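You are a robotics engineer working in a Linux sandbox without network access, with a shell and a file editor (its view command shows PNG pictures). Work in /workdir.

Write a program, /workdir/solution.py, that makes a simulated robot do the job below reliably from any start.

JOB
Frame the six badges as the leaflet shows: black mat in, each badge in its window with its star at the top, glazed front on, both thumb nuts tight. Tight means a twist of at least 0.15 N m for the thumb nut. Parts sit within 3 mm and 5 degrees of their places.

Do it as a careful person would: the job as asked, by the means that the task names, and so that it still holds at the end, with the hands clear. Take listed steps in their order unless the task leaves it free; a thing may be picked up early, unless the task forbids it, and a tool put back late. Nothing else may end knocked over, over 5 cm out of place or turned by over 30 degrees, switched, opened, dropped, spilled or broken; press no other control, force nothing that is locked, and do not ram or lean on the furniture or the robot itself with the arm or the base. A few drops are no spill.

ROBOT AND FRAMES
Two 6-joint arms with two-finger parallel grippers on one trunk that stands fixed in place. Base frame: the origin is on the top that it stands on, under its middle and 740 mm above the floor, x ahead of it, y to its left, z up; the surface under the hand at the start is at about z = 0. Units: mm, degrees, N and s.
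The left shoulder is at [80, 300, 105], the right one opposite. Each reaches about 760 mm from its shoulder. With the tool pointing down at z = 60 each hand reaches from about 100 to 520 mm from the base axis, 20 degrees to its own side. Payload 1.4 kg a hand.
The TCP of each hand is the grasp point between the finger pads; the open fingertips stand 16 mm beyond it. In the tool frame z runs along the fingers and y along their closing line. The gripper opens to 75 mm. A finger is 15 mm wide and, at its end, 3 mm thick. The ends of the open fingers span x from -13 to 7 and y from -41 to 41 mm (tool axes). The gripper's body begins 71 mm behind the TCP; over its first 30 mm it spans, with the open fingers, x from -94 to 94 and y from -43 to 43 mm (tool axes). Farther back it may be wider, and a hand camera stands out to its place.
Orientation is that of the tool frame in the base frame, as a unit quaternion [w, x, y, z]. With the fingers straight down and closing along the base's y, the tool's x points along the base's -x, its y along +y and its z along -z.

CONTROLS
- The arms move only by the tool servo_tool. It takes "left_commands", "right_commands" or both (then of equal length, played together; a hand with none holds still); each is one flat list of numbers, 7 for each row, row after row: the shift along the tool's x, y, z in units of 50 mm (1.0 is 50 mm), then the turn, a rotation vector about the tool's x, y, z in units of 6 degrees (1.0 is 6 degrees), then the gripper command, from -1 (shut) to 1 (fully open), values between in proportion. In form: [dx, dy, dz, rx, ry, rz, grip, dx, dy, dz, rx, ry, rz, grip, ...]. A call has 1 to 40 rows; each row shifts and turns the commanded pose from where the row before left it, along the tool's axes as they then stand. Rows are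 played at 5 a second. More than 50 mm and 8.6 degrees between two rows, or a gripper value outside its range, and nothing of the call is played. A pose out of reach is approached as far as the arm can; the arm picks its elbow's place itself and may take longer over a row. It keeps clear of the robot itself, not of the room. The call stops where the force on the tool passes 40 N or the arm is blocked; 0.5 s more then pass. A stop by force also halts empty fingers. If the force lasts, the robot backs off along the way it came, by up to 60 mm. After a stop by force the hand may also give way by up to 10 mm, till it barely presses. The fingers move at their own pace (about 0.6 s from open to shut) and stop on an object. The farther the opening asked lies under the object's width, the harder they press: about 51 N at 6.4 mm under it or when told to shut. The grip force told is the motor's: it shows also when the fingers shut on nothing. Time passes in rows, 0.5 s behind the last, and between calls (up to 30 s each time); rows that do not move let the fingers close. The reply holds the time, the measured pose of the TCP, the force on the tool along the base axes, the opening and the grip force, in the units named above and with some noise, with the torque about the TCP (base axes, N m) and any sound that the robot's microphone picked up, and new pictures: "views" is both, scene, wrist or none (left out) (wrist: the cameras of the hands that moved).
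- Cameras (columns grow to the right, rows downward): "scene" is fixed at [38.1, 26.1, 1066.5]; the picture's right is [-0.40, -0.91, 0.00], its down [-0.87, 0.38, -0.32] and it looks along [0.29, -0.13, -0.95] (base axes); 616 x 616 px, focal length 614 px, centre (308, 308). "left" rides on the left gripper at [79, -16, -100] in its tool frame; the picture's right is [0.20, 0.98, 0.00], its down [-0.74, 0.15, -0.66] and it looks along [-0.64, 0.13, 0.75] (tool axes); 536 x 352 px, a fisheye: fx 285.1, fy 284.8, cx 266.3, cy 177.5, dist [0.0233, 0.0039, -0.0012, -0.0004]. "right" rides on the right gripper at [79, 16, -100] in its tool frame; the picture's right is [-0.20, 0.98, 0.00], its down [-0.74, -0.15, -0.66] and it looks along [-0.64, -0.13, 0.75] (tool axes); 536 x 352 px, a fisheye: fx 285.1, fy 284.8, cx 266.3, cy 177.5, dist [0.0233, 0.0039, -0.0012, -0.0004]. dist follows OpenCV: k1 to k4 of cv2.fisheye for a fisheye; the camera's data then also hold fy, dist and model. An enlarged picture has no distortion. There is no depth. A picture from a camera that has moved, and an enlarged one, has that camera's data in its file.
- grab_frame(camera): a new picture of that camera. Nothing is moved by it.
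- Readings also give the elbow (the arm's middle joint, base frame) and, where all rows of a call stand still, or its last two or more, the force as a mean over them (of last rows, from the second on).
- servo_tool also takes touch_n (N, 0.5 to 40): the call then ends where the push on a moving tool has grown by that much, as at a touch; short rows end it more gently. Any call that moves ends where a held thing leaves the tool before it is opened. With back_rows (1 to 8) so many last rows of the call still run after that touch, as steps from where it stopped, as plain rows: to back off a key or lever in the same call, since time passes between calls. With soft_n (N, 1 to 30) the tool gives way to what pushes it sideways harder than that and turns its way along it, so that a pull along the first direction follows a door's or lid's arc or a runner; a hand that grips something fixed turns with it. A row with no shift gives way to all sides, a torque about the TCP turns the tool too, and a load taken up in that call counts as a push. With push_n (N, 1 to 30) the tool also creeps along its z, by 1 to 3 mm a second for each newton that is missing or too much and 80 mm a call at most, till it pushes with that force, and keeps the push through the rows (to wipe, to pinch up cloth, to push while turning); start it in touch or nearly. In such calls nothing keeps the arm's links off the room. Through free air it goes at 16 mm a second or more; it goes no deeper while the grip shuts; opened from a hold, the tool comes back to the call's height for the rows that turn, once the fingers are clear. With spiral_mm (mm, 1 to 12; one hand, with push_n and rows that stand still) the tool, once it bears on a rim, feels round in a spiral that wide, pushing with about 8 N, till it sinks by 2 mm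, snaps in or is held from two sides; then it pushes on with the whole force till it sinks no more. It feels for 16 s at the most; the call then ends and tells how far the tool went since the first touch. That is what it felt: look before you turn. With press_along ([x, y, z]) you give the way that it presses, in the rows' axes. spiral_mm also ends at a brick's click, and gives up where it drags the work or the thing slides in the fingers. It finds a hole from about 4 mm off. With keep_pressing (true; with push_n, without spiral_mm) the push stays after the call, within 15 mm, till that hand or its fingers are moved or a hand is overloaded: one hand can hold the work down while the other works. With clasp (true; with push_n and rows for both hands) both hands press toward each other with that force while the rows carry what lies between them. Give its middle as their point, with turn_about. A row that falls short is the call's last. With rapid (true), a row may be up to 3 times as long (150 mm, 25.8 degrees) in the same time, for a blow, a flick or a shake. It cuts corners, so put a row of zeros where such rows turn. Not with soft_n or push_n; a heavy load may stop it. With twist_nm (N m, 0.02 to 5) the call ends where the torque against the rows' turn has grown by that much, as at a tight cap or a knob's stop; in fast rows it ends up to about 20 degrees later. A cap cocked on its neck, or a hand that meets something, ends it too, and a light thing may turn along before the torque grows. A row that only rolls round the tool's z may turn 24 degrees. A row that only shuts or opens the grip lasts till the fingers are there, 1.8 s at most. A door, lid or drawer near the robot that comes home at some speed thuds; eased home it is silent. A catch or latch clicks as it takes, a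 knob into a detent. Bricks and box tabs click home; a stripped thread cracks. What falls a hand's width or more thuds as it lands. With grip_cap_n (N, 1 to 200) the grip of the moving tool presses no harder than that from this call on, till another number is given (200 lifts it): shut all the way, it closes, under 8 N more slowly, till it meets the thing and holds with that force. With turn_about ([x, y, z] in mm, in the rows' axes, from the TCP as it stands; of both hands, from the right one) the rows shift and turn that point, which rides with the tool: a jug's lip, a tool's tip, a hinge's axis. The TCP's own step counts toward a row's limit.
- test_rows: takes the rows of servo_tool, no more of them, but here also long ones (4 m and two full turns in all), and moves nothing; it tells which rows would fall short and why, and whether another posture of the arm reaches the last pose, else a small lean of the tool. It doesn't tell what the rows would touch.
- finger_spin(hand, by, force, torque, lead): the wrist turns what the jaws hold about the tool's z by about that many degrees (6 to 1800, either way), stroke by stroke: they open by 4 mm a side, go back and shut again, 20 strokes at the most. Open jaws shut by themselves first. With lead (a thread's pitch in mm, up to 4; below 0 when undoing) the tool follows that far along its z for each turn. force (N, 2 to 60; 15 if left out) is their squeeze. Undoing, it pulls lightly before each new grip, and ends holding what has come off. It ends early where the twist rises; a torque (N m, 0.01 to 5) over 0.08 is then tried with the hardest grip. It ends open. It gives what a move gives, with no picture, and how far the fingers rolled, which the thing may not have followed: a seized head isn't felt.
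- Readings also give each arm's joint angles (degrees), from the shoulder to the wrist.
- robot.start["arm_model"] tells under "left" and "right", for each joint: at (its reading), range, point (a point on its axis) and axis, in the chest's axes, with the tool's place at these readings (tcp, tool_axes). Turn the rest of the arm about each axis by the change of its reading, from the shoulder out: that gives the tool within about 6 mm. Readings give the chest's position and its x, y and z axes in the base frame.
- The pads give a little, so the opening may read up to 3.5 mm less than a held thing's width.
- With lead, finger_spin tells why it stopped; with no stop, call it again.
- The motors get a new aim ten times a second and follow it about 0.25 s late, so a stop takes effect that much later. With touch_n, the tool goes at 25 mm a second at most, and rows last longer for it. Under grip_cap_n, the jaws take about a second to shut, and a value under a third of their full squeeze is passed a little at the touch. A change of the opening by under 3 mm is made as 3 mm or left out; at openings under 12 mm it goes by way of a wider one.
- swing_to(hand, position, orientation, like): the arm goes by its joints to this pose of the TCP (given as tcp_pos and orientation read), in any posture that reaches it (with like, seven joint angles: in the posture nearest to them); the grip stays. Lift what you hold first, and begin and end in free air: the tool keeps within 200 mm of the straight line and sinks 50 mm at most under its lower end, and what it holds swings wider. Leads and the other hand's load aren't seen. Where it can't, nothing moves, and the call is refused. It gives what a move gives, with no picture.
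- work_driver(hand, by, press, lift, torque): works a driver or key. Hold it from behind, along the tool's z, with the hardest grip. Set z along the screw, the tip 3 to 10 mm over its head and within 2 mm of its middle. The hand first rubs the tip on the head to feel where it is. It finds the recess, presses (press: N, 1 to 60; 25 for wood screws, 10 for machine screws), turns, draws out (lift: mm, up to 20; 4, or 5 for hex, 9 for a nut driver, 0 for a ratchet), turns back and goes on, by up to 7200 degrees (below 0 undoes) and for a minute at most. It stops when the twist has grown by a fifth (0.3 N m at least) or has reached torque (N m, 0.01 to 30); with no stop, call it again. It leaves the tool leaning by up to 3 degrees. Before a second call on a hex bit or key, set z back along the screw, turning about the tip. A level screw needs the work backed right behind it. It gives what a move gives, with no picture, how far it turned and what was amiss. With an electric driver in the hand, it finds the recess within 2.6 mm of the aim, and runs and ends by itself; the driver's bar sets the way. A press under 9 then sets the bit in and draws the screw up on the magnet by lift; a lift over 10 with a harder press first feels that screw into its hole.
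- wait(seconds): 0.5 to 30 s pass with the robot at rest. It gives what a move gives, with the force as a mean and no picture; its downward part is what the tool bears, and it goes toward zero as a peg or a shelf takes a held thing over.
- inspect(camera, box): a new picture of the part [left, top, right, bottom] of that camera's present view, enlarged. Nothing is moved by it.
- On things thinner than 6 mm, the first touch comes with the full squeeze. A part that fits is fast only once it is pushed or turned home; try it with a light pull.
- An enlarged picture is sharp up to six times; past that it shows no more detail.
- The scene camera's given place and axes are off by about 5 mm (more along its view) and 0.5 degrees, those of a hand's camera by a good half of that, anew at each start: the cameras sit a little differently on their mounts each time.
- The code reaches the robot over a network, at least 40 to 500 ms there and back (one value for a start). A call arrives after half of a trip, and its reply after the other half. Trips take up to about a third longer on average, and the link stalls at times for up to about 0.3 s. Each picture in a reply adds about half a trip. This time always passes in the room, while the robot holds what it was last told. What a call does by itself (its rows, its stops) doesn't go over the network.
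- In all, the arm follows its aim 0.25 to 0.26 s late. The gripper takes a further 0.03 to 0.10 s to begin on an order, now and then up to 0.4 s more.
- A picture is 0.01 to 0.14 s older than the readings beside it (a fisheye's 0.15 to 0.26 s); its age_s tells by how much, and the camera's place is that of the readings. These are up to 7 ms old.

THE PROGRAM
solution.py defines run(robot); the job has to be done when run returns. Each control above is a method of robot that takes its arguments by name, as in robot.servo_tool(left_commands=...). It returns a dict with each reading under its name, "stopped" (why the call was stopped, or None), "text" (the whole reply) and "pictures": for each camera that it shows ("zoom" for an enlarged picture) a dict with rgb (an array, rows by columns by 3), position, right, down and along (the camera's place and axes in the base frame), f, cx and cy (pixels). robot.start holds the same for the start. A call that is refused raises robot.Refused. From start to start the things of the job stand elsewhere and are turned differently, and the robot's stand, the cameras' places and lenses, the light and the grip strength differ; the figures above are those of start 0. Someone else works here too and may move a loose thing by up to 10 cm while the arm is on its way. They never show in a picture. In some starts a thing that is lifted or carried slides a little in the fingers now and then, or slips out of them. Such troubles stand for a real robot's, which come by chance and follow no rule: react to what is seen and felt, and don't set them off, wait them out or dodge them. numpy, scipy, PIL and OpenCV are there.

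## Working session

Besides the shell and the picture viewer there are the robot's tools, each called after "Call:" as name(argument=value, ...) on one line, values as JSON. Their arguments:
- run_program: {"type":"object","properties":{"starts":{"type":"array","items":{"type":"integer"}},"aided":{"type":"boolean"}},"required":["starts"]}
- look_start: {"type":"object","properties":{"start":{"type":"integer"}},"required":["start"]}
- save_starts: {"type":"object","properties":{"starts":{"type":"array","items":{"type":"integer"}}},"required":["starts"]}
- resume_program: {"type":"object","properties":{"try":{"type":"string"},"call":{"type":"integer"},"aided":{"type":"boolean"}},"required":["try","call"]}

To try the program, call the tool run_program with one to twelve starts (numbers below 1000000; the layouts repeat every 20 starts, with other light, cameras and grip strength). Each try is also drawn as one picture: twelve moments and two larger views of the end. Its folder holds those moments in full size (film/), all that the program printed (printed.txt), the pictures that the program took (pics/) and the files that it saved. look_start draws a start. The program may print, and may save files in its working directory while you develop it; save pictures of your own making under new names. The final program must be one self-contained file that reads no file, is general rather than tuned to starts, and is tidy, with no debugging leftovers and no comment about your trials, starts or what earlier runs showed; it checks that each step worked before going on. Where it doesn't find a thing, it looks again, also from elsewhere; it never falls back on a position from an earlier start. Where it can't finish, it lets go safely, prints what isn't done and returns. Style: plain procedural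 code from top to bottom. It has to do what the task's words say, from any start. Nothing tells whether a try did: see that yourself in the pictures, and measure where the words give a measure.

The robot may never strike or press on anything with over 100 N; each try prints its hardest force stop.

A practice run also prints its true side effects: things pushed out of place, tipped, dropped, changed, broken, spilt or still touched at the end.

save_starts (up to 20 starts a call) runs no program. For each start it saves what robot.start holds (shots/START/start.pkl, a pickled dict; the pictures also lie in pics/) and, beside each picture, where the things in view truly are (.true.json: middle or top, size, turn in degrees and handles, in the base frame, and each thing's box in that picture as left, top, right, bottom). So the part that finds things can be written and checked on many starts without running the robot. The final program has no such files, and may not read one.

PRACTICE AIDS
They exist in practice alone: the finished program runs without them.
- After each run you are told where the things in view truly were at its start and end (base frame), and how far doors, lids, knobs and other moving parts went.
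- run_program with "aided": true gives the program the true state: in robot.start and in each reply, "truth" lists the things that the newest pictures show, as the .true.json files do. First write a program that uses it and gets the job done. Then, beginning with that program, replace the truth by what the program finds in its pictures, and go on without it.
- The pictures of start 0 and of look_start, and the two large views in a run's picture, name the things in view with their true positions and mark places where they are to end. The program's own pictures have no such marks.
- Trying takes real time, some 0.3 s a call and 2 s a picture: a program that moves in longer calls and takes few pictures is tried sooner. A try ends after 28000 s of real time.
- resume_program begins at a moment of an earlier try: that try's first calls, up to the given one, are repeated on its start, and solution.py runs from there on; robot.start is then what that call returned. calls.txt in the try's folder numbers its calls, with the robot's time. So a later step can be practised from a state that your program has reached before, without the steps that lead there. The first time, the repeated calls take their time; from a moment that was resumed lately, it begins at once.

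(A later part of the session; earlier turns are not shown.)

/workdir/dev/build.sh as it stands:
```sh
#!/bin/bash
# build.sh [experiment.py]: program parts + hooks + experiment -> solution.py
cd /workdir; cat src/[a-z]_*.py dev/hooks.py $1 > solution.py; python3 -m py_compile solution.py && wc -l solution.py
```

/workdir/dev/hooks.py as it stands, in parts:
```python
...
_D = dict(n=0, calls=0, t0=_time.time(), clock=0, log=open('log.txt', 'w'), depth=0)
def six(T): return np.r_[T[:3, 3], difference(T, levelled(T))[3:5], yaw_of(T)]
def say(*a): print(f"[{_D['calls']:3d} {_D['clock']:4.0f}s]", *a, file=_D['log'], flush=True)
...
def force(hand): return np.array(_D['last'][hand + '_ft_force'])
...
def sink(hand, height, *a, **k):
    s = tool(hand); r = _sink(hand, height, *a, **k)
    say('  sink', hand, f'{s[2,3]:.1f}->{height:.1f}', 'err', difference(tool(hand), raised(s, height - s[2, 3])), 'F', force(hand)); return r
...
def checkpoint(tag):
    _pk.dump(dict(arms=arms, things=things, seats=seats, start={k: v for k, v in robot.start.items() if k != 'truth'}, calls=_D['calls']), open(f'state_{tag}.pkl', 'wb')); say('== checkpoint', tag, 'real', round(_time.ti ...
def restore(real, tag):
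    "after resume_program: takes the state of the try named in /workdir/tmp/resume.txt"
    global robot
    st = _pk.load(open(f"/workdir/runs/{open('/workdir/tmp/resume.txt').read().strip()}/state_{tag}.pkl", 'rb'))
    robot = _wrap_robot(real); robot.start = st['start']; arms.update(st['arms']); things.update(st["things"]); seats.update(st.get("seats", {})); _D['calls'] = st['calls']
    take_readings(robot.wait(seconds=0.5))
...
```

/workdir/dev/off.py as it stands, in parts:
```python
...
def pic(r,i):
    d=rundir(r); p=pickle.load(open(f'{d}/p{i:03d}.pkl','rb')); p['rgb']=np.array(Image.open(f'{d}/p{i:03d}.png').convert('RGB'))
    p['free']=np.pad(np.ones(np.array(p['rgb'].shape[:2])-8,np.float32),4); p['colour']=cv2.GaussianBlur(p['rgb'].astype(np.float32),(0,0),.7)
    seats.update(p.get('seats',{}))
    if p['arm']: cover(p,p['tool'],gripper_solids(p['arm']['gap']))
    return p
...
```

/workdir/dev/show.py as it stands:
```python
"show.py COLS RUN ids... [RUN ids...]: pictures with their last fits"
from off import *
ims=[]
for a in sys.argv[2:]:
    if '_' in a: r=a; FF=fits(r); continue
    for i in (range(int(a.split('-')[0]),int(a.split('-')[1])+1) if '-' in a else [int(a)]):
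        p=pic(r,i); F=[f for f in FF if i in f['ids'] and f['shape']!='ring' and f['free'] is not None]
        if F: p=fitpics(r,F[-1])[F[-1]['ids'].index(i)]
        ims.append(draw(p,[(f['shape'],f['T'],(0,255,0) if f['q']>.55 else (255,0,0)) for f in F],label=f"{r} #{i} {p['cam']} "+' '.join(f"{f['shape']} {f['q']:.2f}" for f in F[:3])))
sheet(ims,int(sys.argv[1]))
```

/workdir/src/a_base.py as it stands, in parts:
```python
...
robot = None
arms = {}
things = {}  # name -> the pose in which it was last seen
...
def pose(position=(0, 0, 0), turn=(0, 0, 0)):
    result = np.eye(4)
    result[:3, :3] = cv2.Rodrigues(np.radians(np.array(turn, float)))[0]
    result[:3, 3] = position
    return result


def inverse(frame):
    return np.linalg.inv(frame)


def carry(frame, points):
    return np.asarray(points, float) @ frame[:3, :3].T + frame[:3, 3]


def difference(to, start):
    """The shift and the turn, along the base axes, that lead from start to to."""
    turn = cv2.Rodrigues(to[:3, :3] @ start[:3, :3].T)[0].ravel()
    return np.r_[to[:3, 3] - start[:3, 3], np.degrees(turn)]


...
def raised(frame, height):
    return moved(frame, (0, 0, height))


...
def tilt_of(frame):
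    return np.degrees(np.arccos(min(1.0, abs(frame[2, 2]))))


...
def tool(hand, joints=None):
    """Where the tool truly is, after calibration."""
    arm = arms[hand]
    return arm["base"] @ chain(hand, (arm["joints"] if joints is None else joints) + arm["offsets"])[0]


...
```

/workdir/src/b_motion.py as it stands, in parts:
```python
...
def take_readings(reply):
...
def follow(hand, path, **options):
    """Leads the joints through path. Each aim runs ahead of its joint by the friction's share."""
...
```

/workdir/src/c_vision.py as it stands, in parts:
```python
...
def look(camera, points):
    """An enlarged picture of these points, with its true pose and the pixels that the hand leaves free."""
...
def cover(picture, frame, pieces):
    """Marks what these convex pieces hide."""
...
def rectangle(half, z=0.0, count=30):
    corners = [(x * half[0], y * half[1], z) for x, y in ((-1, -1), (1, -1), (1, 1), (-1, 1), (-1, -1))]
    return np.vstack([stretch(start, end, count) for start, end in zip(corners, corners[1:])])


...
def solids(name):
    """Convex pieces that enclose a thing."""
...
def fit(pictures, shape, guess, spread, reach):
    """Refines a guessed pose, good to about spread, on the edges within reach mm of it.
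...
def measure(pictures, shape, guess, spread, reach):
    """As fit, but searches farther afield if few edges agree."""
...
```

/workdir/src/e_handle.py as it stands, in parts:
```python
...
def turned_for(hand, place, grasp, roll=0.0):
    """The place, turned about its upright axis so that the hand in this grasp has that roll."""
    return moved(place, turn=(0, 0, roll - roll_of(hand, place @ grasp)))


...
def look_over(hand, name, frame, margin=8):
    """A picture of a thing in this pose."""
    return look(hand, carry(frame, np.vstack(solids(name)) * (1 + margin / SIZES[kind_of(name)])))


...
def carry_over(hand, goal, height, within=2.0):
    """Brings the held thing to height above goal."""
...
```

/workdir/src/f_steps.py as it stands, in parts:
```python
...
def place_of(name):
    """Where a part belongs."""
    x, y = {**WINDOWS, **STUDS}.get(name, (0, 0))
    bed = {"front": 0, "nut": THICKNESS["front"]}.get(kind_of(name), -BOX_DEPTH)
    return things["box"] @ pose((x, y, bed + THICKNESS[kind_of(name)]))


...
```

```bash
cd /workdir; tail -n +22 runs/017_start0/log.txt | cut -c1-150 | tail -n 62; ls runs/017_start0/p*.png | tail -1; cd dev; n=$(ls ../runs/017_start0/p0*.png | wc -l); python3 show.py 4 017_0 $((n-11))-$n
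```

```text
[266  652s]   sink left 68.0->52.8 err [-0.13 -0.09 -0.29  0.08 -0.08  0.  ] F [0.3 0.6 0.3]
[267  654s]   sink left 52.5->50.0 err [-0.09 -0.02  1.1  -0.    0.   -0.  ] F [0.5 0.4 2.9]
[268  655s]   sink left 51.1->48.6 err [ 0.32  0.21  1.3  -0.   -0.    0.08] F [ 1.  -1.4  2.6]
[269  657s]   sink left 49.9->47.4 err [ 0.  -0.   2.4  0.   0.   0. ] F [ 2.  -1.6  6.6]
[270  658s]   gap left 25 -> 25.6 0.0
[271  661s]   sink left 47.2->69.2 err [ 0.24  0.58  1.7  -0.08 -0.08  0.16] F [-0.3 -0.3 -2.2]
[272  662s]   gap left 75 -> 74.9 0.0
[274  665s]   fit [15] front [348.49  13.77  41.71   0.08   0.19   0.93] d [-2.13  5.54 -2.4  -0.53  0.17  0.11] q 1.00
[274  665s]   fit [15] display [348.36  13.4   26.74   0.4    0.95   0.77] d [-2.25  5.01 -2.37 -0.22  0.93 -0.05] q 0.96
[274  665s]   misplacement front -> [-0.11  0.47 -0.03 -0.33 -0.76  0.16]
[274  665s] FRONT True
[274  665s] == checkpoint front real 143
[274  665s] > search nut
[276  672s]   fit [16] nut [299.41 311.36  16.14  -0.16   0.23  -7.04] d [ 0.95  3.16 -5.86 -0.17  0.22 -7.04] q 0.98
[276  672s]   spot 16 nut True [299.41 311.36  16.14  -0.16   0.23  -7.04]
[276  672s]   choose_grasp nut [347.44 118.19  56.48   0.4    0.95   0.77] True -> left [  -0.     -0.      7.    173.87   46.59 -165.  ]
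[276  672s] > pick_up left nut [  -0.     -0.      7.    173.87   46.59 -165.  ]
[277  676s]   gap left 40 -> 40.0 0.0
[279  678s]   fit [17] nut [293.79 307.47  21.09   0.05   0.89  -0.19] d [ 0.28 -0.09  4.95  0.05  0.89 -0.19] q 0.87
[279  678s]   spot 17 nut True [293.79 307.47  21.09   0.05   0.89  -0.19]
[281  685s]   settle left [ 293.9   307.45   42.09 -177.99  -24.88 -172.04] 1.0 2 -> [-0.17 -1.11 -0.16  0.3   0.1   0.19]
[282  685s]   fit [18] nut [294.78 308.26  20.39   0.17   0.88  -7.04] d [ 0.99  0.8  -0.7   0.01  0.   -0.  ] q 0.96
[283  688s]   sink left 42.2->27.4 err [ 0.08 -0.51  0.44 -0.01 -0.   -0.  ] F [-0.4 -0.2  2.1]
[284  690s]   gap left 0 -> 22.7 24.7
[285  692s]   sink left 26.4->41.4 err [ 0.88  0.51  3.74  0.18 -0.79  0.11] F [-0.6  0.4 -3.2]
[288  703s]   settle left [ 347.3   117.68   92.45  -63.18 -167.97 -110.61] 2.0 3 12 -> [ 0.66 -0.67  0.34 -0.21  0.05  0.04]
[289  703s]   fit [19] nut [346.85 119.15  86.45  -1.6    1.97  54.4 ] d [ 0.07  0.27  0.31 -1.28  1.14 -0.02] q 0.78
[289  703s]   fit [19] nut [346.87 119.11  86.59  -2.22   2.37  54.34] d [ 0.09  0.23  0.45 -1.9   1.54 -0.08] q 0.78
[290  703s]   fit [20] nut [347.18 119.63  85.52  -0.85   3.17  54.4 ] d [ 0.33  0.48 -0.94  0.75  1.2  -0.06] q 0.73
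[290  703s]   fit [20] nut [347.24 119.57  85.68  -1.14   4.51  54.43] d [ 0.39  0.43 -0.77  0.46  2.54 -0.09] q 0.71
[290  703s]   fit [20] front [347.17  10.95  39.83   0.51   0.29   0.72] d [-1.44 -2.35 -1.91  0.11 -0.67 -0.06] q 0.98
[290  703s]   fit [20] display [346.85  11.18  24.82   0.62   0.19   0.73] d [-1.51 -2.23 -1.92  0.22 -0.76 -0.05] q 0.77
[290  703s]   fit [20] display [346.84  11.17  24.77   0.67   0.1    0.73] d [-1.52 -2.23 -1.97  0.27 -0.85 -0.05] q 0.78
[293  713s]   settle left [ 344.78  114.45   83.5    64.54  166.46 -111.19] 2.0 3 12 -> [-0.38 -1.21  0.35  0.13 -0.03  0.13]
[294  713s]   fit [21] nut [345.64 116.64  77.44  -0.08   0.41  53.68] d [-0.36 -0.4   0.84 -0.17 -0.23 -0.01] q 0.82
[294  713s]   fit [21] nut [345.66 116.64  77.45  -0.01   0.71  53.61] d [-0.34 -0.4   0.85 -0.1   0.07 -0.09] q 0.82
[295  713s]   fit [22] nut [345.92 116.97  76.81  -0.55   0.78  53.68] d [ 0.28  0.33 -0.63 -0.47  0.37 -0.  ] q 0.71
[295  713s]   fit [22] nut [346.2  116.99  77.28  -3.81   3.21  53.73] d [ 0.56  0.35 -0.16 -3.72  2.8   0.04] q 0.84
[295  713s]   fit [22] front [347.69  10.82  39.88   0.48   0.32   0.77] d [ 0.79 -0.19  0.06 -0.14  0.13  0.04] q 1.00
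[295  713s]   fit [22] display [347.39  11.03  24.9    0.68   0.28   0.79] d [ 0.54 -0.15  0.08  0.07  0.08  0.06] q 0.86
[297  722s]   settle left [344.02 116.29  82.86 177.39  -3.88 178.8 ] 2.0 3 12 -> [ 0.07 -0.63  0.57 -0.36  0.14 -0.43]
[298  722s]   fit [23] nut [345.23 116.75  77.2   -2.15  -3.16 -15.74] d [-0.82  0.41  0.61 -3.24 -3.1  -0.05] q 0.82
[298  722s]   fit [23] nut [345.23 116.79  77.17  -3.21  -3.48 -15.63] d [-0.81  0.45  0.59 -4.31 -3.41  0.02] q 0.80
[299  722s]   fit [24] nut [345.78 116.78  76.44  -2.72  -3.56 -15.73] d [ 0.55  0.03 -0.76 -0.57 -0.4  -0.02] q 0.82
[299  722s]   fit [24] nut [345.91 116.86  76.24  -3.18  -3.84 -15.68] d [ 0.69  0.11 -0.96 -1.03 -0.68  0.01] q 0.80
[299  722s]   fit [24] front [348.18  11.31  39.97   0.23   0.15   0.78] d [ 0.71  0.47  0.08 -0.46 -0.12 -0.01] q 1.00
[299  722s]   fit [24] display [347.88  10.95  25.54   0.7    0.47   0.77] d [ 0.49 -0.08  0.64  0.02  0.19 -0.02] q 0.96
[302  734s]   settle left [346.02 116.84  83.8  -57.65 168.93 108.83] 2.0 3 12 -> [ 0.78  0.61 -0.55  0.24  0.18 -0.35]
[303  734s]   fit [25] nut [345.69 115.28  78.98   1.    -1.78 -85.55] d [-0.28  0.35  0.59  0.73 -0.93  0.02] q 0.88
[304  734s]   fit [26] nut [345.73 114.93  78.58   1.27  -2.35 -85.55] d [ 0.03 -0.35 -0.4   0.27 -0.57 -0.01] q 0.76
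[304  734s]   fit [26] nut [345.75 114.93  78.56   1.3   -2.32 -85.69] d [ 0.06 -0.35 -0.42  0.31 -0.54 -0.15] q 0.76
[304  734s]   fit [26] front [348.38  11.58  40.61   0.58   0.17   0.79] d [ 0.38  0.81  0.08 -0.12 -0.3   0.02] q 0.99
[304  734s]   fit [26] display [348.13  10.9   25.6    0.74   0.41   0.51] d [ 0.25 -0.05  0.06  0.04 -0.05 -0.26] q 0.87
[306  744s]   settle left [ 346.77  114.26   75.72   64.61  167.7  -111.07] 2.0 3 12 -> [ 1.42 -1.09  2.88 -0.18 -0.51 -0.52]
[307  744s]   fit [27] nut [345.79 116.55  67.14   1.15   1.54  54.58] d [-0.15 -0.07  0.06  0.88  0.19 -0.05] q 0.78
[307  744s]   fit [27] nut [345.87 116.51  67.2    1.17   2.67  54.62] d [-0.07 -0.11  0.11  0.9   1.32 -0.03] q 0.82
[308  744s]   fit [28] nut [346.07 117.45  65.61   3.2    1.67  54.51] d [ 0.27  0.9  -1.53  2.05  0.13 -0.05] q 0.76
[308  744s]   fit [28] nut [346.22 117.68  65.28   3.65   2.82  54.49] d [ 0.43  1.13 -1.86  2.5   1.28 -0.06] q 0.84
[308  744s]   fit [28] front [347.97  10.37  40.04   0.42   0.29   0.82] d [-0.27 -0.33 -0.56 -0.32 -0.13  0.32] q 1.00
[308  744s]   fit [28] display [347.62  10.64  24.99   0.61  -0.04   0.83] d [-0.51 -0.26 -0.61 -0.13 -0.45  0.32] q 0.85
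[308  744s]   fit [28] display [347.62  10.64  24.97   0.61  -0.07   0.83] d [-0.51 -0.26 -0.63 -0.13 -0.49  0.32] q 0.85
[308  744s] == checkpoint nut real 268
runs/017_start0/p028.png
```

View /workdir/tmp/a.png

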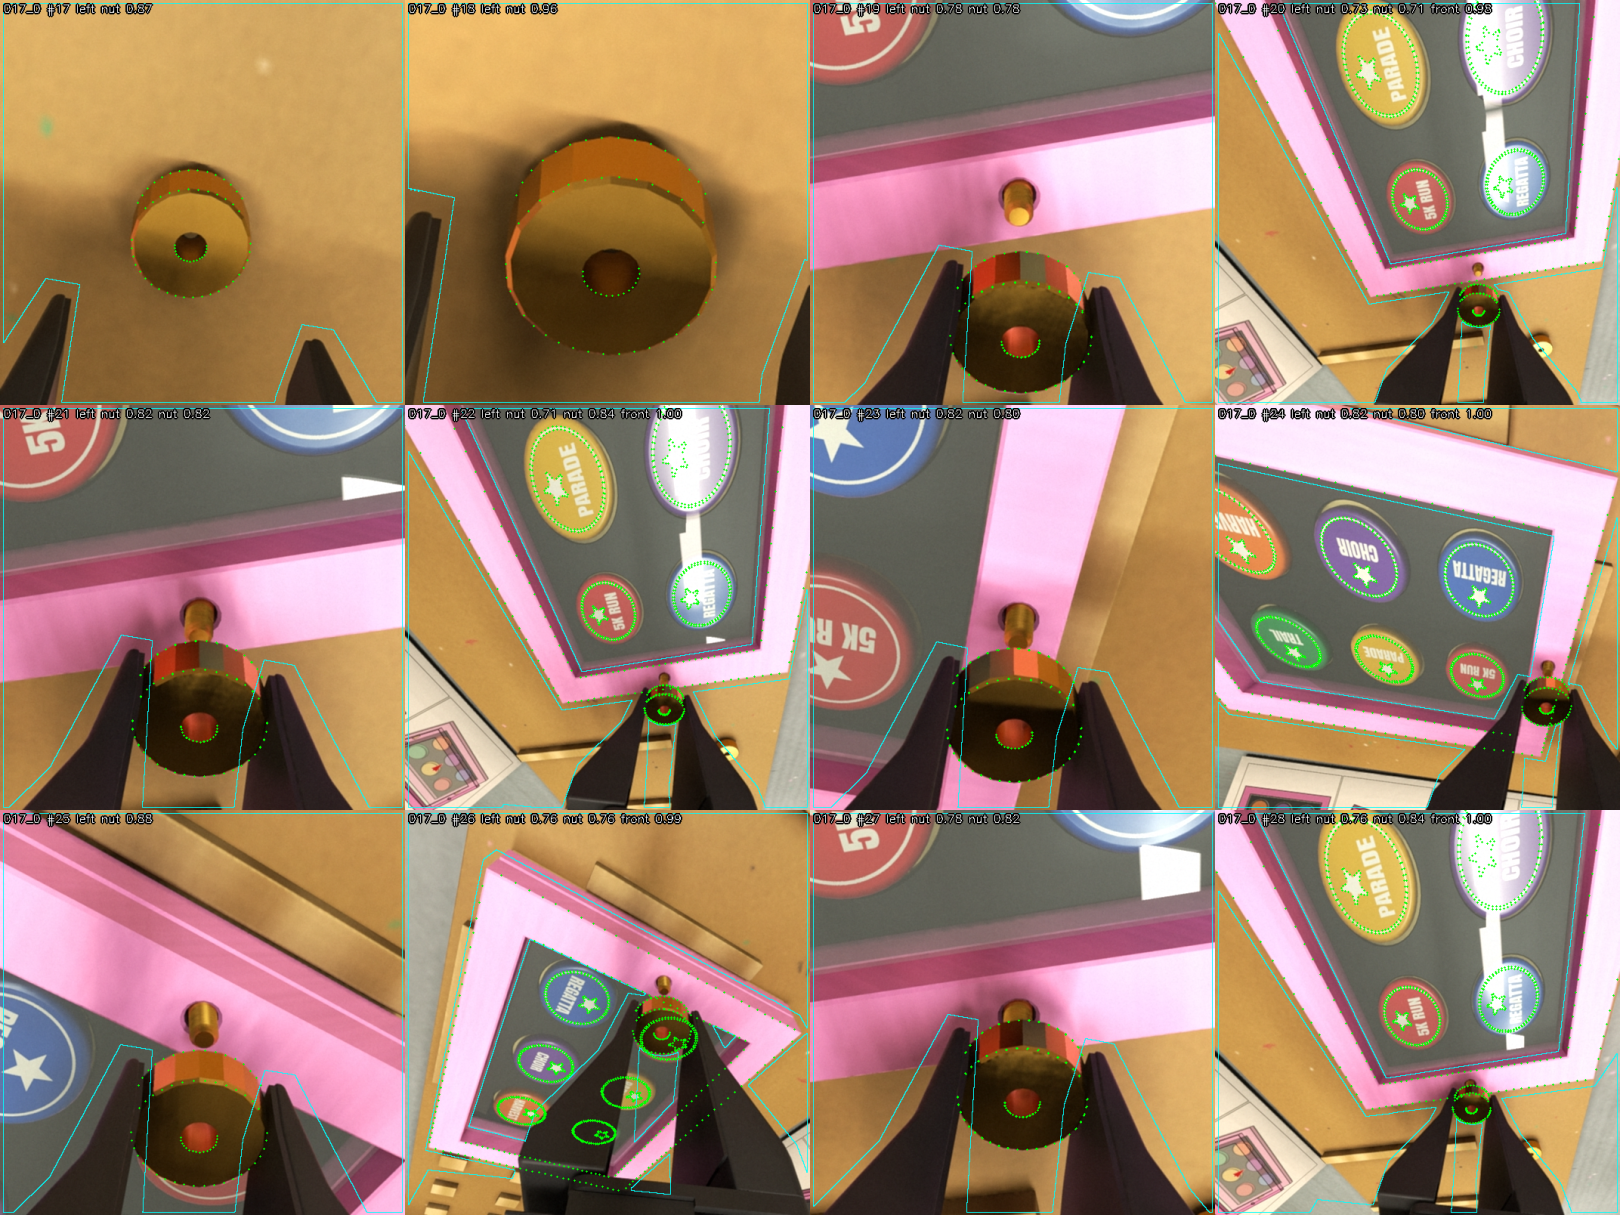

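```bash
cd /workdir; cat > dev/x3.py <<'E'
name = 'left nut'
def see(hand, tag):
    p = look(hand, carry(things['box'], rectangle((90, 120))[:, :3]))
    arm = arms[hand]; cover(p, tool(hand) @ arm['in hand'], solids('nut'))
    f, s = measure([p], 'front', place_of('front'), (4, 4, 3, 1, 1, 2), 5)
    things['box'] = f @ pose((0, 0, -15))
    p = look_over(hand, 'nut', raised(place_of(name), 8), 22)
    n, s = fit([p], 'nut', tool(hand) @ arm['in hand'], (2, 2, 1, .5, .5, .1), 2)
    e = difference(n, place_of(name))
    say('SEE', tag, e[:5], 'in hand', (inverse(tool(hand)) @ n)[:3, 3], f'{s:.2f}', 'F', force(hand), 'T', _D['last'][hand + '_torque'], 'j6', arm['joints'][5].round(1))
    return n
def run(real):
    restore(real, 'nut')
    hand = 'left'; arm = arms[hand]
    sink(hand, tool(hand)[2, 3] + 12)
    arm['in hand'][:3, :3] = np.diag([1, -1, -1])
    arm['in hand'] = inverse(tool(hand)) @ see(hand, 'a'); arm['in hand'][:3, :3] = np.diag([1, -1, -1])
    for n in ((0, 0), (1.5, 0), (-1.5, 0), (0, 1.5), (0, -1.5), (3, 0), (0, 0)):
        goal = turned_for(hand, place_of(name) @ pose((*n, 0)), inverse(arm['in hand']), 100)
        carry_over(hand, goal, 12, 0.5); see(hand, f'above {n}')
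        z = (goal @ inverse(arm['in hand']))[2, 3]
        sink(hand, z + 2, 1.5); see(hand, f'down {n}')
        if n != (0, 0) or 'once' not in _D: sink(hand, z + 14)
        _D['once'] = 1
    checkpoint('on')
    for k in range(2):
        q = arm['joints']
        follow(hand, [q + np.array([0, 0, 0, 0, 0, -100 * arm['axes'][5, 2] * s]) for s in np.linspace(0, 1, 14)[1:]]); see(hand, f'turn{k}')
    checkpoint('turned')
E
dev/build.sh dev/x3.py; echo 017_start0 > tmp/resume.txt; tail -3 runs/017_start0/calls.txt; python3 - <<'E'
import pickle
st=pickle.load(open('/workdir/runs/017_start0/state_nut.pkl','rb')); a=st['arms']['left']; print(a['axes'].round(2),a['joints'],a['in hand'].round(2),a['range'])
E
```

```text
1264 solution.py
306 744.2 s servo_tool
307 744.6 s inspect
308 745.7 s inspect
[[ 0.    0.   -1.  ]
 [ 0.01  1.    0.  ]
 [ 0.01  1.    0.  ]
 [ 0.01  1.    0.  ]
 [ 1.   -0.01 -0.  ]
 [ 0.    0.02  1.  ]] [26.26741658 16.4356785  97.20472589 70.12465218 91.71866284 95.03217021] [[-0.97 -0.26  0.   -2.17]
 [-0.26  0.96 -0.06 -0.03]
 [ 0.02 -0.06 -1.    7.66]
 [ 0.    0.    0.    1.  ]] [[-148.  173.]
 [ -88.  118.]
 [   2.  175.]
 [ -88.   88.]
 [   2.  178.]
 [-118.  118.]]
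```

Call:
resume_program(try="runs/017_start0", call=308)

```text
start 0: the program ran to its end; ended at 880 s after 72 calls; force stops 0; side effects: frame nut2 is still touched; picture: runs/018_start0/film.png
truly, at the start (base frame, mm): window mat middle [459.0, -252.0, 21.0], turned -90.0 degrees; glazed front middle [439.0, 268.0, 27.0], turned -90.0 degrees; red souvenir badge middle [275.0, -252.0, 20.0], turned -55.0 degrees; yellow souvenir badge middle [345.0, -322.0, 20.0], turned -140.0 degrees; green souvenir badge middle [275.0, -182.0, 20.0], turned -70.0 degrees; blue souvenir badge middle [345.0, -182.0, 20.0], turned -115.0 degrees; purple souvenir badge middle [275.0, -322.0, 20.0], turned -30.0 degrees; orange souvenir badge middle [345.0, -252.0, 20.0], turned -130.0 degrees; thumb nut middle [292.0, 225.0, 16.0], turned -90.0 degrees; thumb nut middle [292.0, 305.0, 16.0], turned -90.0 degrees; badge frame work board middle [387.0, 10.0, 10.0], turned -90.0 degrees; shadow box middle [342.0, 10.0, 30.0], turned -90.0 degrees; badge frame leaflet middle [647.0, 21.0, 133.0], turned -89.0 degrees
truly, at the end (base frame, mm): window mat middle [351.0, 51.0, 17.0], turned -91.0 degrees; glazed front middle [351.0, 50.0, 35.0], turned -91.0 degrees; red souvenir badge middle [383.0, 111.0, 19.0], turned -91.0 degrees; yellow souvenir badge middle [383.0, 50.0, 19.0], turned -91.0 degrees; green souvenir badge middle [382.0, -11.0, 19.0], turned -91.0 degrees; blue souvenir badge middle [321.0, 112.0, 19.0], turned -91.0 degrees; purple souvenir badge middle [321.0, 51.0, 19.0], turned -91.0 degrees; orange souvenir badge middle [320.0, -10.0, 19.0], turned -91.0 degrees; thumb nut middle [305.0, 265.0, 16.0], turned -91.0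 degrees; thumb nut middle [353.0, 156.0, 54.0], turned 120.0 degrees; shadow box middle [351.0, 51.0, 30.0], turned -91.0 degrees; badge frame work board middle [397.0, 49.0, 10.0], turned -91.0 degrees; badge frame leaflet middle [648.0, 21.0, 133.0], turned -89.0 degrees
```

```bash
cd /workdir; grep -E "SEE|XX|!!|sink|settle|front" runs/018_start0/log.txt | cut -c1-190; cd dev;  python3 show.py 4 018_0 2 4 6 8 10 14 22 26 28 30 32 34
```

```text
[310  750s]   sink left 73.0->85.0 err [0.06 0.49 1.4  0.18 0.13 0.17] F [-0.8  0.8 -3.5]
[311  750s]   fit [1] front [347.52  11.28  40.32   0.41   0.2    0.8 ] d [-0.1   0.8   0.33 -0.2   0.24 -0.03] q 1.00
[312  750s] SEE a [-0.47  0.51 24.91  1.68  2.6 ] in hand [-0.49  0.21  6.48] 0.88 F [-0.8  0.8 -3.5] T [-0.05, -0.02, -0.03] j6 95.0
[316  763s]   settle left [ 346.07  115.62   73.56   63.98  167.8  -110.87] 0.5 6 12 -> [-0.22  0.17 -0.79 -0.1   0.09  0.06]
[317  763s]   fit [3] front [347.62  10.51  39.89   0.4    0.28   0.78] d [ 0.1  -0.77 -0.43 -0.01  0.08 -0.02] q 0.99
[318  763s] SEE above (0, 0) [ 0.06  0.46 13.56 -0.01  0.08] in hand [-0.35  0.17  6.17] 0.84 F [0.3 0.1 1.9] T [-0.03, 0.09, -0.07] j6 93.6
[319  768s]   sink left 74.4->63.6 err [0.25 0.14 1.53 0.25 0.04 0.01] F [0.3 0.9 7.1]
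[320  768s]   fit [5] front [347.7   10.18  39.64   0.34   0.26   0.75] d [ 0.09 -0.33 -0.25 -0.06 -0.02 -0.03] q 0.99
[321  768s] SEE down (0, 0) [0.15 0.96 4.5  0.17 0.31] in hand [-0.36  0.19  6.32] 0.71 F [0.3 0.9 7.1] T [0.0, 0.01, -0.02] j6 93.6
[322  772s]   sink left 65.1->75.6 err [-0.87  0.64 -1.39  0.12  0.23  0.16] F [ 0.   0.3 -3.2]
[324  778s]   settle left [ 347.87  114.56   72.74   64.    167.87 -110.87] 0.5 6 12 -> [-0.15  0.28 -0.19 -0.02  0.14  0.32]
[325  778s]   fit [7] front [348.    10.55  39.51   0.49   0.2    0.78] d [ 0.3   0.37 -0.13  0.16 -0.05  0.03] q 1.00
[326  778s] SEE above (1.5, 0) [ 1.45 -0.67 12.07 -0.05  0.18] in hand [-0.42  0.16  6.44] 0.86 F [-0.5  1.2  1.1] T [-0.01, 0.08, -0.02] j6 93.4
[327  782s]   sink left 72.9->62.7 err [ 0.51 -0.42  4.38 -0.09 -0.07 -0.  ] F [ 1.3 -0.1  7.5]
[328  782s]   fit [9] front [347.76  10.57  39.4    0.5    0.33   0.74] d [-0.25  0.02 -0.12  0.01  0.13 -0.03] q 0.98
[329  782s] SEE down (1.5, 0) [ 2.12 -1.15  6.41 -0.16 -0.  ] in hand [-0.39  0.15  6.4 ] 0.86 F [ 1.3 -0.1  7.5] T [0.02, 0.08, -0.06] j6 93.4
[330  786s]   sink left 67.1->74.7 err [-0.61  0.83 -1.1  -0.06 -0.32  0.16] F [-0.6  1.1 -3.2]
[332  792s]   settle left [ 344.93  114.87   72.81   64.54  167.49 -111.07] 0.5 6 12 -> [ 0.39  0.25  0.49 -0.03  0.21 -0.3 ]
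[333  792s]   fit [11] front [347.92  10.45  39.84   0.46   0.22   0.79] d [ 0.16 -0.12  0.44 -0.04 -0.11  0.05] q 1.00
[334  792s] SEE above (-1.5, 0) [-1.93 -0.34 11.39  0.22 -0.04] in hand [-0.31  0.16  6.25] 0.86 F [0.7 0.  3. ] T [-0.04, 0.08, -0.02] j6 94.0
[335  796s]   sink left 72.3->62.8 err [-0.51 -0.05  4.29 -0.    0.   -0.  ] F [ 1.1 -0.5  7.8]
[336  796s]   fit [13] front [348.17  10.24  39.67   0.4    0.19   0.81] d [ 0.26 -0.21 -0.17 -0.06 -0.02  0.02] q 0.99
[337  796s] SEE down (-1.5, 0) [-2.68 -0.25  6.55  0.29 -0.06] in hand [-0.26  0.16  6.15] 0.84 F [ 1.1 -0.5  7.8] T [0.07, 0.03, -0.04] j6 94.1
[338  800s]   sink left 67.1->74.8 err [-0.7   0.44 -2.24 -0.04  0.25 -0.  ] F [ 0.3  0.3 -2.6]
[340  806s]   settle left [ 346.68  116.09   72.89   63.65  167.94 -110.76] 0.5 6 12 -> [-0.02  0.38 -0.62  0.03 -0.08  0.03]
[341  806s]   fit [15] front [347.95  10.47  39.84   0.44   0.27   0.8 ] d [-0.22  0.23  0.17  0.04  0.07 -0.01] q 1.00
[342  806s] SEE above (0, 1.5) [ 0.11  0.63 12.77 -0.23  0.13] in hand [-0.23  0.17  6.1 ] 0.86 F [0.1 0.1 0.1] T [-0.02, 0.08, -0.06] j6 93.6
[343  811s]   sink left 73.5->62.9 err [-0.06  0.33  2.23  0.13 -0.19  0.01] F [1.6 1.1 6.1]
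[344  811s]   fit [17] front [347.81  10.54  39.81   0.3    0.16   0.74] d [-0.14  0.07 -0.03 -0.14 -0.11 -0.06] q 1.00
[345  811s] SEE down (0, 1.5) [0.09 0.97 4.45 0.24 0.1 ] in hand [-0.3   0.25  6.3 ] 0.70 F [1.6 1.1 6.1] T [0.02, 0.13, -0.05] j6 93.6
[346  815s]   sink left 65.1->74.9 err [-0.08  0.42  0.3   0.29 -0.21  0.01] F [ 1.   0.2 -3. ]
[349  824s]   settle left [ 346.48  113.42   72.84   64.83  167.6  -111.15] 0.5 6 12 -> [ 0.05 -0.32 -0.2   0.22  0.16  0.21]
[350  824s]   fit [19] front [347.56  11.28  39.83   0.44   0.3    0.88] d [-0.24  0.74  0.02  0.14  0.14  0.13] q 0.99
[351  824s] SEE above (0, -1.5) [ 0.4  -2.18 12.23 -0.36 -0.19] in hand [-0.22  0.15  6.16] 0.84 F [0.2 0.9 2.8] T [-0.02, 0.07, -0.05] j6 93.3
[352  828s]   sink left 73.0->62.8 err [-0.5  -0.38  4.25  0.17  0.14  0.16] F [1.5 0.7 6.9]
[353  828s]   fit [21] front [348.22  11.22  39.55   0.43   0.27   0.89] d [ 0.66 -0.06 -0.28 -0.01 -0.02  0.02] q 0.97
[354  828s] SEE down (0, -1.5) [-0.71 -2.53  6.62 -0.33  0.1 ] in hand [-0.19  0.11  6.11] 0.84 F [1.5 0.7 6.9] T [0.08, 0.02, -0.03] j6 93.6
[355  832s]   sink left 67.1->74.8 err [-1.51  0.6  -1.76  0.03  0.16 -0.  ] F [ 0.9  0.9 -3.6]
[361  849s]   settle left [ 349.61  115.59   72.82   63.12  168.1  -110.58] 0.5 6 12 -> [-1.12  1.   -0.5   0.09  0.27 -0.21]
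[362  849s]   fit [23] front [348.07  11.32  40.03   0.34   0.23   0.96] d [-0.15  0.11  0.49 -0.1  -0.05  0.07] q 1.00
[363  849s] SEE above (3, 0) [ 4.43 -1.39 12.44  0.16 -0.25] in hand [-0.21  0.1   6.21] 0.84 F [ 0.5 -0.4  1.9] T [-0.01, 0.09, -0.03] j6 94.0
[364  853s]   sink left 73.3->62.8 err [-2.01  0.58  4.21  0.28  0.2  -0.15] F [1.4 1.  7.5]
[365  853s]   fit [25] front [347.85  11.23  39.4    0.49   0.23   0.84] d [-0.23 -0.09 -0.64  0.15  0.01 -0.13] q 0.98
[366  853s] SEE down (3, 0) [ 2.36 -0.62  6.52  0.02  0.26] in hand [-0.23  0.14  6.21] 0.84 F [1.4 1.  7.5] T [0.06, 0.06, -0.05] j6 93.9
[367  857s]   sink left 67.0->74.8 err [-0.4   0.45 -2.72 -0.04  0.25  0.06] F [-0.4  0.9 -3. ]
[369  863s]   settle left [ 346.33  115.56   72.79   63.92  167.74 -110.86] 0.5 6 12 -> [-0.01 -0.32  0.86 -0.03 -0.09 -0.08]
[370  863s]   fit [27] front [348.1   11.19  40.     0.4    0.36   0.94] d [ 0.26 -0.04  0.6  -0.09  0.13  0.1 ] q 0.99
[371  863s] SEE above (0, 0) [-0.16  0.09 11.   -0.26 -0.01] in hand [-0.24  0.17  6.18] 0.88 F [0.3 0.4 1.5] T [-0.05, 0.07, -0.03] j6 93.6
[372  867s]   sink left 71.9->62.8 err [ 0.41  0.55  2.33  0.38 -0.15  0.01] F [1.3 0.4 6.8]
[373  867s]   fit [29] front [347.85  10.42  39.74   0.36   0.28   0.98] d [-0.25 -0.77 -0.26 -0.04 -0.09  0.04] q 0.99
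[374  867s] SEE down (0, 0) [0.49 1.1  4.53 0.18 0.28] in hand [0.12 0.16 6.18] 0.88 F [1.3 0.4 6.8] T [0.01, 0.08, -0.03] j6 93.7
[376  873s]   fit [31] front [351.06   6.42  38.35   0.93   0.91   2.23] d [ 3.21 -4.   -1.39  0.58  0.62  1.24] q 0.42
[376  873s]   fit [31] front [350.71  21.51  37.93   1.11   0.47   2.28] d [ 2.86 11.1  -1.81  0.76  0.18  1.29] q 0.99
[377  873s] SEE turn0 [  2.23   0.24   2.08 -11.54  10.63] in hand [-1.45  0.31  7.44] 0.27 F [ -1.3 -10.6   6.5] T [0.09, -0.11, 0.08] j6 -2.4
[379  879s]   fit [33] front [348.9   22.69  37.28   1.49  -0.21   1.7 ] d [-1.81  1.18 -0.66  0.38 -0.67 -0.58] q 0.07
[379  879s]   fit [33] front [360.63  27.13  33.92   2.74   1.17  -1.34] d [ 9.92  5.61 -4.01  1.57  0.82 -3.65] q 0.36
[380  879s] SEE turn1 [-2.5  26.68  2.83 -5.    5.48] in hand [-2.95  0.6   7.12] 0.31 F [-4.8 -5.8 11.1] T [-0.31, -0.05, 0.07] j6 -104.2
```

View /workdir/tmp/a.png

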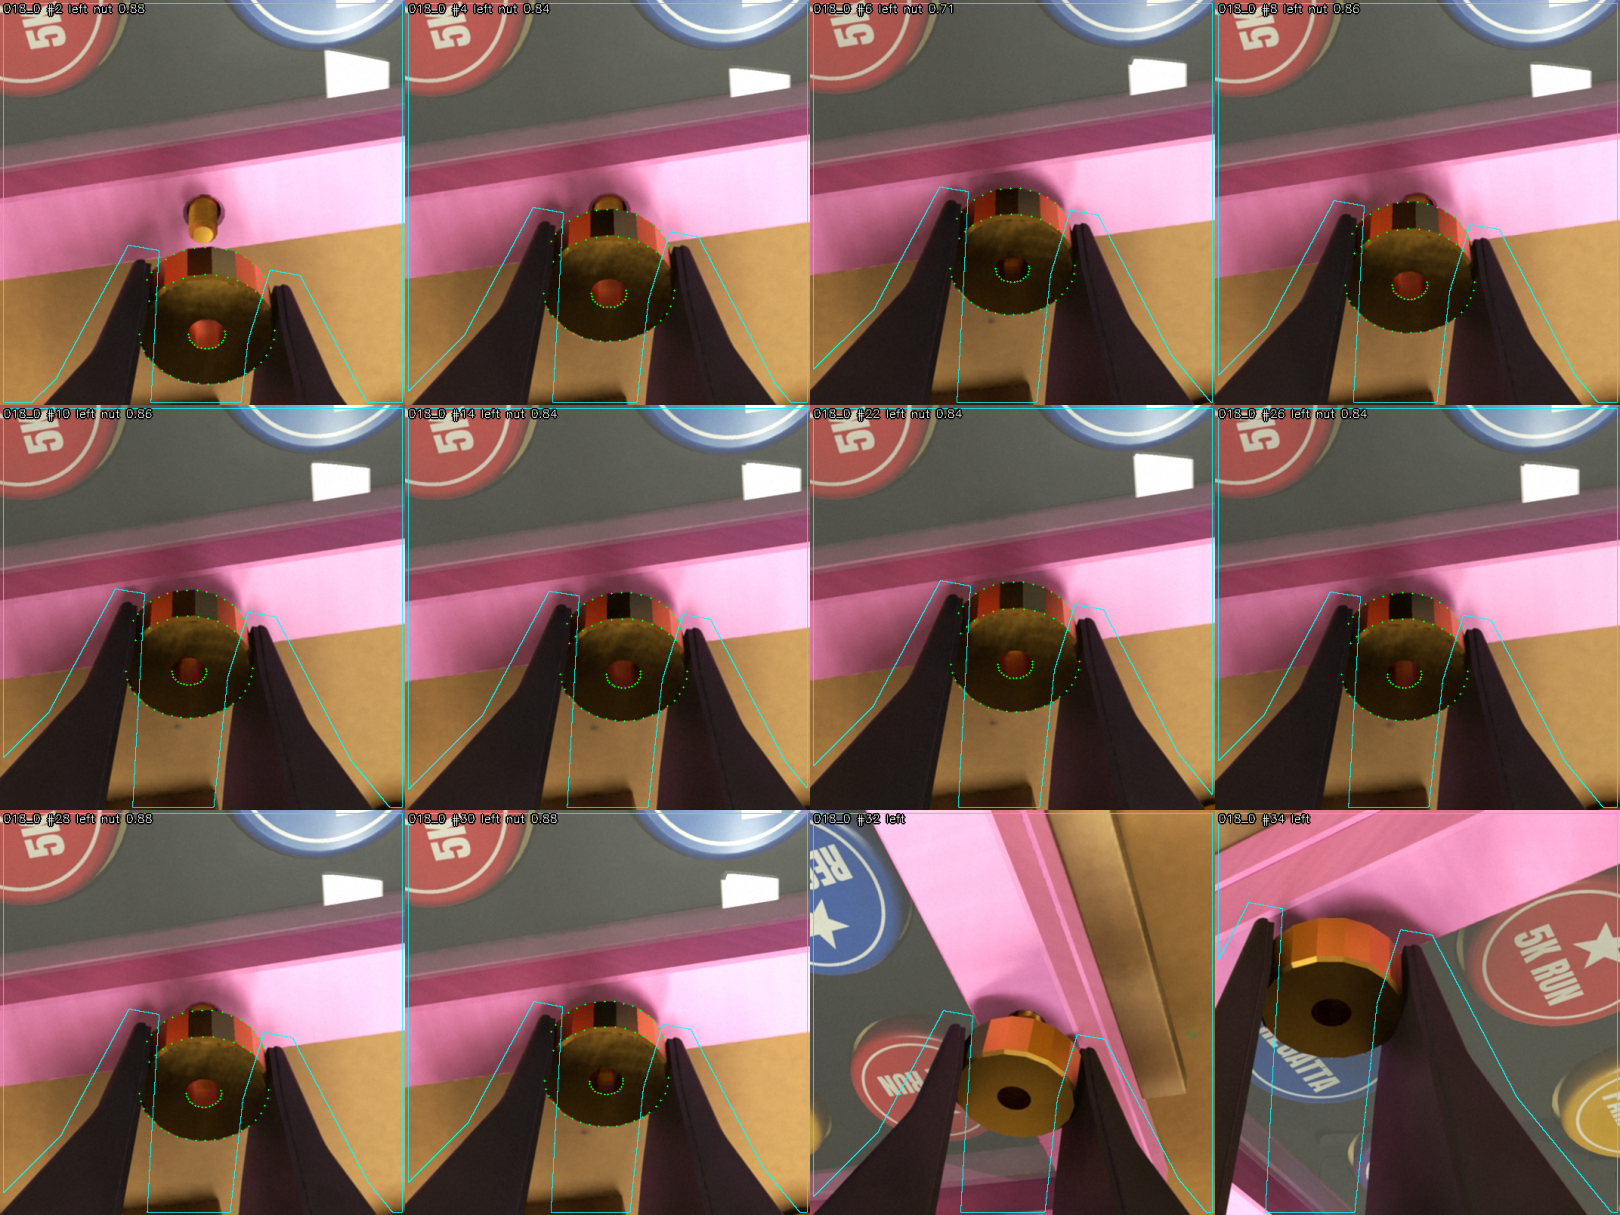

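```bash
cd /workdir/dev; python3 - <<'E'
from off import *
for i in (28,30,32,34):
    p=pic('018_0',i); T=p['tool']; print(i,p['arm']['joints'],T[:3,3],'z axis',T[:3,2],'tilt',tilt_of(T),p['arm']['slack'],p['arm']['gap'])
print(p['arm']['offsets'], p['arm']['axes'], p['arm']['rest'], p['arm']['points'])
E
ls ../runs/018_start0/film ../runs/018_start0/pics | head -30
```

```text
28 [25.08 15.94 98.42 68.55 89.59 93.62] [346.33 115.87  71.93] z axis [ 0.01  0.   -1.  ] tilt 0.45758303352357554 [ 1.  1.  1. -1.  1.  1.] 22.3
30 [25.17 16.24 99.53 67.16 89.99 93.72] [346.74 116.42  65.11] z axis [ 0.01  0.01 -1.  ] tilt 0.7467564237552838 [ 1.  1.  1. -1.  1.  1.] 22.3
32 [27.18 16.27 99.38 57.27 81.91 -2.36] [346.71 128.25  63.11] z axis [ 0.1  -0.19 -0.98] tilt 12.72732959609754 [ 1.  1.  1. -1.  1. -1.] 23.0
34 [  27.51   16.14   99.36   70.3    81.55 -104.18] [363.14 161.33  62.33] z axis [-0.1  -0.1  -0.99] tilt 8.180961507856841 [ 1.  1.  1. -1.  1. -1.] 22.3
[-1.3   0.44 -1.35 -2.19  0.53 -0.62] [[ 0.    0.   -1.  ]
 [ 0.01  1.    0.  ]
 [ 0.01  1.    0.  ]
 [ 0.01  1.    0.  ]
 [ 1.   -0.01 -0.  ]
 [ 0.    0.02  1.  ]] [[ -1.    -0.01  -0.   398.2 ]
 [ -0.01   1.    -0.02 293.1 ]
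 [  0.    -0.02  -1.   115.3 ]
 [  0.     0.     0.     1.  ]] [[ 60.1 300.   64.1]
 [ 80.1 299.8 105. ]
 [190.5 298.8 344.8]
 [442.5 296.4 355.5]
 [481.9 296.  281.4]
 [442.4 295.8 246.2]]
../runs/018_start0/film:
00_568s.png
01_599s.png
02_633s.png
03_633s.png
04_672s.png
05_710s.png
06_747s.png
07_789s.png
08_832s.png
09_832s.png
10_879s.png
11_880s.png

../runs/018_start0/pics:
358_zoom.json
358_zoom.png
362_zoom.json
362_zoom.png
363_zoom.json
363_zoom.png
368_zoom.json
368_zoom.png
369_zoom.json
369_zoom.png
371_zoom.json
371_zoom.png
372_zoom.json
372_zoom.png
376_zoom.json
```

View /workdir/runs/018_start0/film.png

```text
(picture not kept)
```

```bash
cd /workdir
cat > dev/x3.py <<'E'
name = 'left nut'
def see(hand, tag):
    arm = arms[hand]
    p = look(hand, carry(things['box'], rectangle((90, 120))[:, :3]))
    f, s = measure([p], 'front', place_of('front'), (4, 4, 3, 1, 1, 2), 5)
    things['box'] = f @ pose((0, 0, -15))
    p = look_over(hand, 'nut', raised(place_of(name), 3), 16)
    n, s = fit([p], 'nut', raised(place_of(name), 2.5), (1, 1, 3, .5, .5, .1), 3)
    e = difference(n, place_of(name))
    say('SEE', tag, e[:5], 'in hand', (inverse(tool(hand)) @ n)[:3, 3], f'{s:.2f}', 'F', force(hand), 'T', _D['last'][hand + '_torque'], 'j', arm['joints'].round(1), 'gap', arm['gap'], 'box', six(things['box']))
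    return n
def run(real):
    restore(real, 'on')
    hand = 'left'; arm = arms[hand]
    see(hand, 'start')
    for k in range(4):
        r = take_readings(robot.finger_spin(hand=hand, by=600, force=15, torque=0.3, lead=1.0)); say(r['text'][-400:])
        see(hand, f'spin{k}')
E
dev/build.sh dev/x3.py; echo 018_start0 > tmp/resume.txt; grep checkp runs/018_start0/log.txt
```

```text
1253 solution.py
[374  867s] == checkpoint on real 504
[380  879s] == checkpoint turned real 556
```

Call:
resume_program(try="runs/018_start0", call=374)

```text
start 0: the program ran to its end; ended at 1034 s after 15 calls; force stops 0; side effects: frame lid is still touched; picture: runs/019_start0/film.png
truly, at the start (base frame, mm): window mat middle [459.0, -252.0, 21.0], turned -90.0 degrees; glazed front middle [439.0, 268.0, 27.0], turned -90.0 degrees; red souvenir badge middle [275.0, -252.0, 20.0], turned -55.0 degrees; yellow souvenir badge middle [345.0, -322.0, 20.0], turned -140.0 degrees; green souvenir badge middle [275.0, -182.0, 20.0], turned -70.0 degrees; blue souvenir badge middle [345.0, -182.0, 20.0], turned -115.0 degrees; purple souvenir badge middle [275.0, -322.0, 20.0], turned -30.0 degrees; orange souvenir badge middle [345.0, -252.0, 20.0], turned -130.0 degrees; thumb nut middle [292.0, 225.0, 16.0], turned -90.0 degrees; thumb nut middle [292.0, 305.0, 16.0], turned -90.0 degrees; badge frame work board middle [387.0, 10.0, 10.0], turned -90.0 degrees; shadow box middle [342.0, 10.0, 30.0], turned -90.0 degrees; badge frame leaflet middle [647.0, 21.0, 133.0], turned -89.0 degrees
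truly, at the end (base frame, mm): window mat middle [341.0, 9.0, 17.0], turned -89.0 degrees; glazed front middle [342.0, 10.0, 35.0], turned -89.0 degrees; red souvenir badge middle [371.0, 71.0, 19.0], turned -89.0 degrees; yellow souvenir badge middle [373.0, 9.0, 19.0], turned -89.0 degrees; green souvenir badge middle [374.0, -51.0, 19.0], turned -90.0 degrees; blue souvenir badge middle [309.0, 70.0, 19.0], turned -89.0 degrees; purple souvenir badge middle [311.0, 9.0, 19.0], turned -90.0 degrees; orange souvenir badge middle [312.0, -52.0, 19.0], turned -89.0 degrees; thumb nut middle [292.0, 225.0, 16.0], turned -90.0 degrees; thumb nut middle [340.0, 114.0, 54.0], turned 111.0 degrees; shadow box middle [342.0, 9.0, 30.0], turned -89.0 degrees; badge frame work board middle [387.0, 10.0, 10.0], turned -90.0 degrees; badge frame leaflet middle [647.0, 21.0, 133.0], turned -89.0 degrees
```

```bash
cd /workdir; grep -vE "  fit" runs/019_start0/log.txt | grep -vE "^(left|right|chest)" | cut -c1-420; cd dev;  python3 show.py 3 019_0 2 4 6 8 10
```

```text
[377  870s] SEE start [ 0.52  0.88  4.88 -0.11  0.09] in hand [0.38 0.04 5.74] 0.90 F [0.7 1.  7.3] T [0.09, 0.09, -0.02] j [25.2 16.3 99.5 67.2 90.  93.7] gap 22.3 box [347.87  10.37  24.68   0.43   0.28   0.98]
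[378  939s] !! finger_spin {'hand': 'left', 'by': 600, 'force': 15, 'torque': 0.3, 'lead': 1.0} | None | ['fingers rolled: 216.0', 'strokes: 5'] gaps 74.9 49.0
[378  939s] , 0.994, 0.019]
fingers rolled: 216.0
strokes: 5
[380  939s] SEE spin0 [-0.67  0.48  4.02 -0.08  0.08] in hand [  0.1    4.22 -13.16] 0.83 F [-0.4  0.7  1.7] T [0.04, 0.0, 0.05] j [  39.2   14.6  106.4   63.2   91.6 -117.3] gap 74.9 box [351.05   8.42  25.48   0.57   0.01   0.15]
[381  976s] !! finger_spin {'hand': 'left', 'by': 600, 'force': 15, 'torque': 0.3, 'lead': 1.0} | the arm has no room for the strokes | ['fingers rolled: 3.0', 'strokes: 3', 'stopped: the arm has no room for the strokes'] gaps 28.8 49.0
[381  976s]  0.994, 0.02]
fingers rolled: 3.0
strokes: 3
stopped: the arm has no room for the strokes
[383  976s] SEE spin1 [ 0.88  0.23  3.56 -0.18  0.12] in hand [ -0.87  -1.51 -13.23] 0.82 F [ 4.8 -1.9  1.8] T [-0.06, 0.09, -0.2] j [  39.8   16.3  104.2   65.3   92.1 -118.2] gap 28.8 box [349.51   9.78  26.16   0.49  -0.02   1.6 ]
[384 1006s] !! finger_spin {'hand': 'left', 'by': 600, 'force': 15, 'torque': 0.3, 'lead': 1.0} | the arm has no room for the strokes | ['fingers rolled: 2.0', 'strokes: 5', 'stopped: the arm has no room for the strokes'] gaps 27.7 49.0
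[384 1006s] , 0.994, 0.02]
fingers rolled: 2.0
strokes: 5
stopped: the arm has no room for the strokes
[386 1006s] SEE spin2 [ 0.77 -0.42  3.79 -0.17  0.06] in hand [ -0.28  -1.12 -12.58] 0.78 F [-0.4  0.3 -0.1] T [-0.12, 0.0, -0.21] j [  40.2   16.2  104.4   65.6   93.2 -119.4] gap 27.7 box [349.85  10.66  25.82   0.52  -0.04   1.66]
[387 1032s] !! finger_spin {'hand': 'left', 'by': 600, 'force': 15, 'torque': 0.3, 'lead': 1.0} | the arm has no room for the strokes | ['fingers rolled: 2.0', 'strokes: 5', 'stopped: the arm has no room for the strokes'] gaps 27.4 49.0
[387 1032s] .995, 0.02]
fingers rolled: 2.0
strokes: 5
stopped: the arm has no room for the strokes
[389 1032s] SEE spin3 [ 0.7  -0.39  3.65 -0.18  0.06] in hand [  0.02  -1.11 -12.25] 0.84 F [0.4 1.  0.3] T [-0.13, 0.03, -0.2] j [  40.3   16.1  104.4   65.6   93.3 -119.5] gap 27.4 box [349.8   10.58  26.02   0.48  -0.1    1.61]
```

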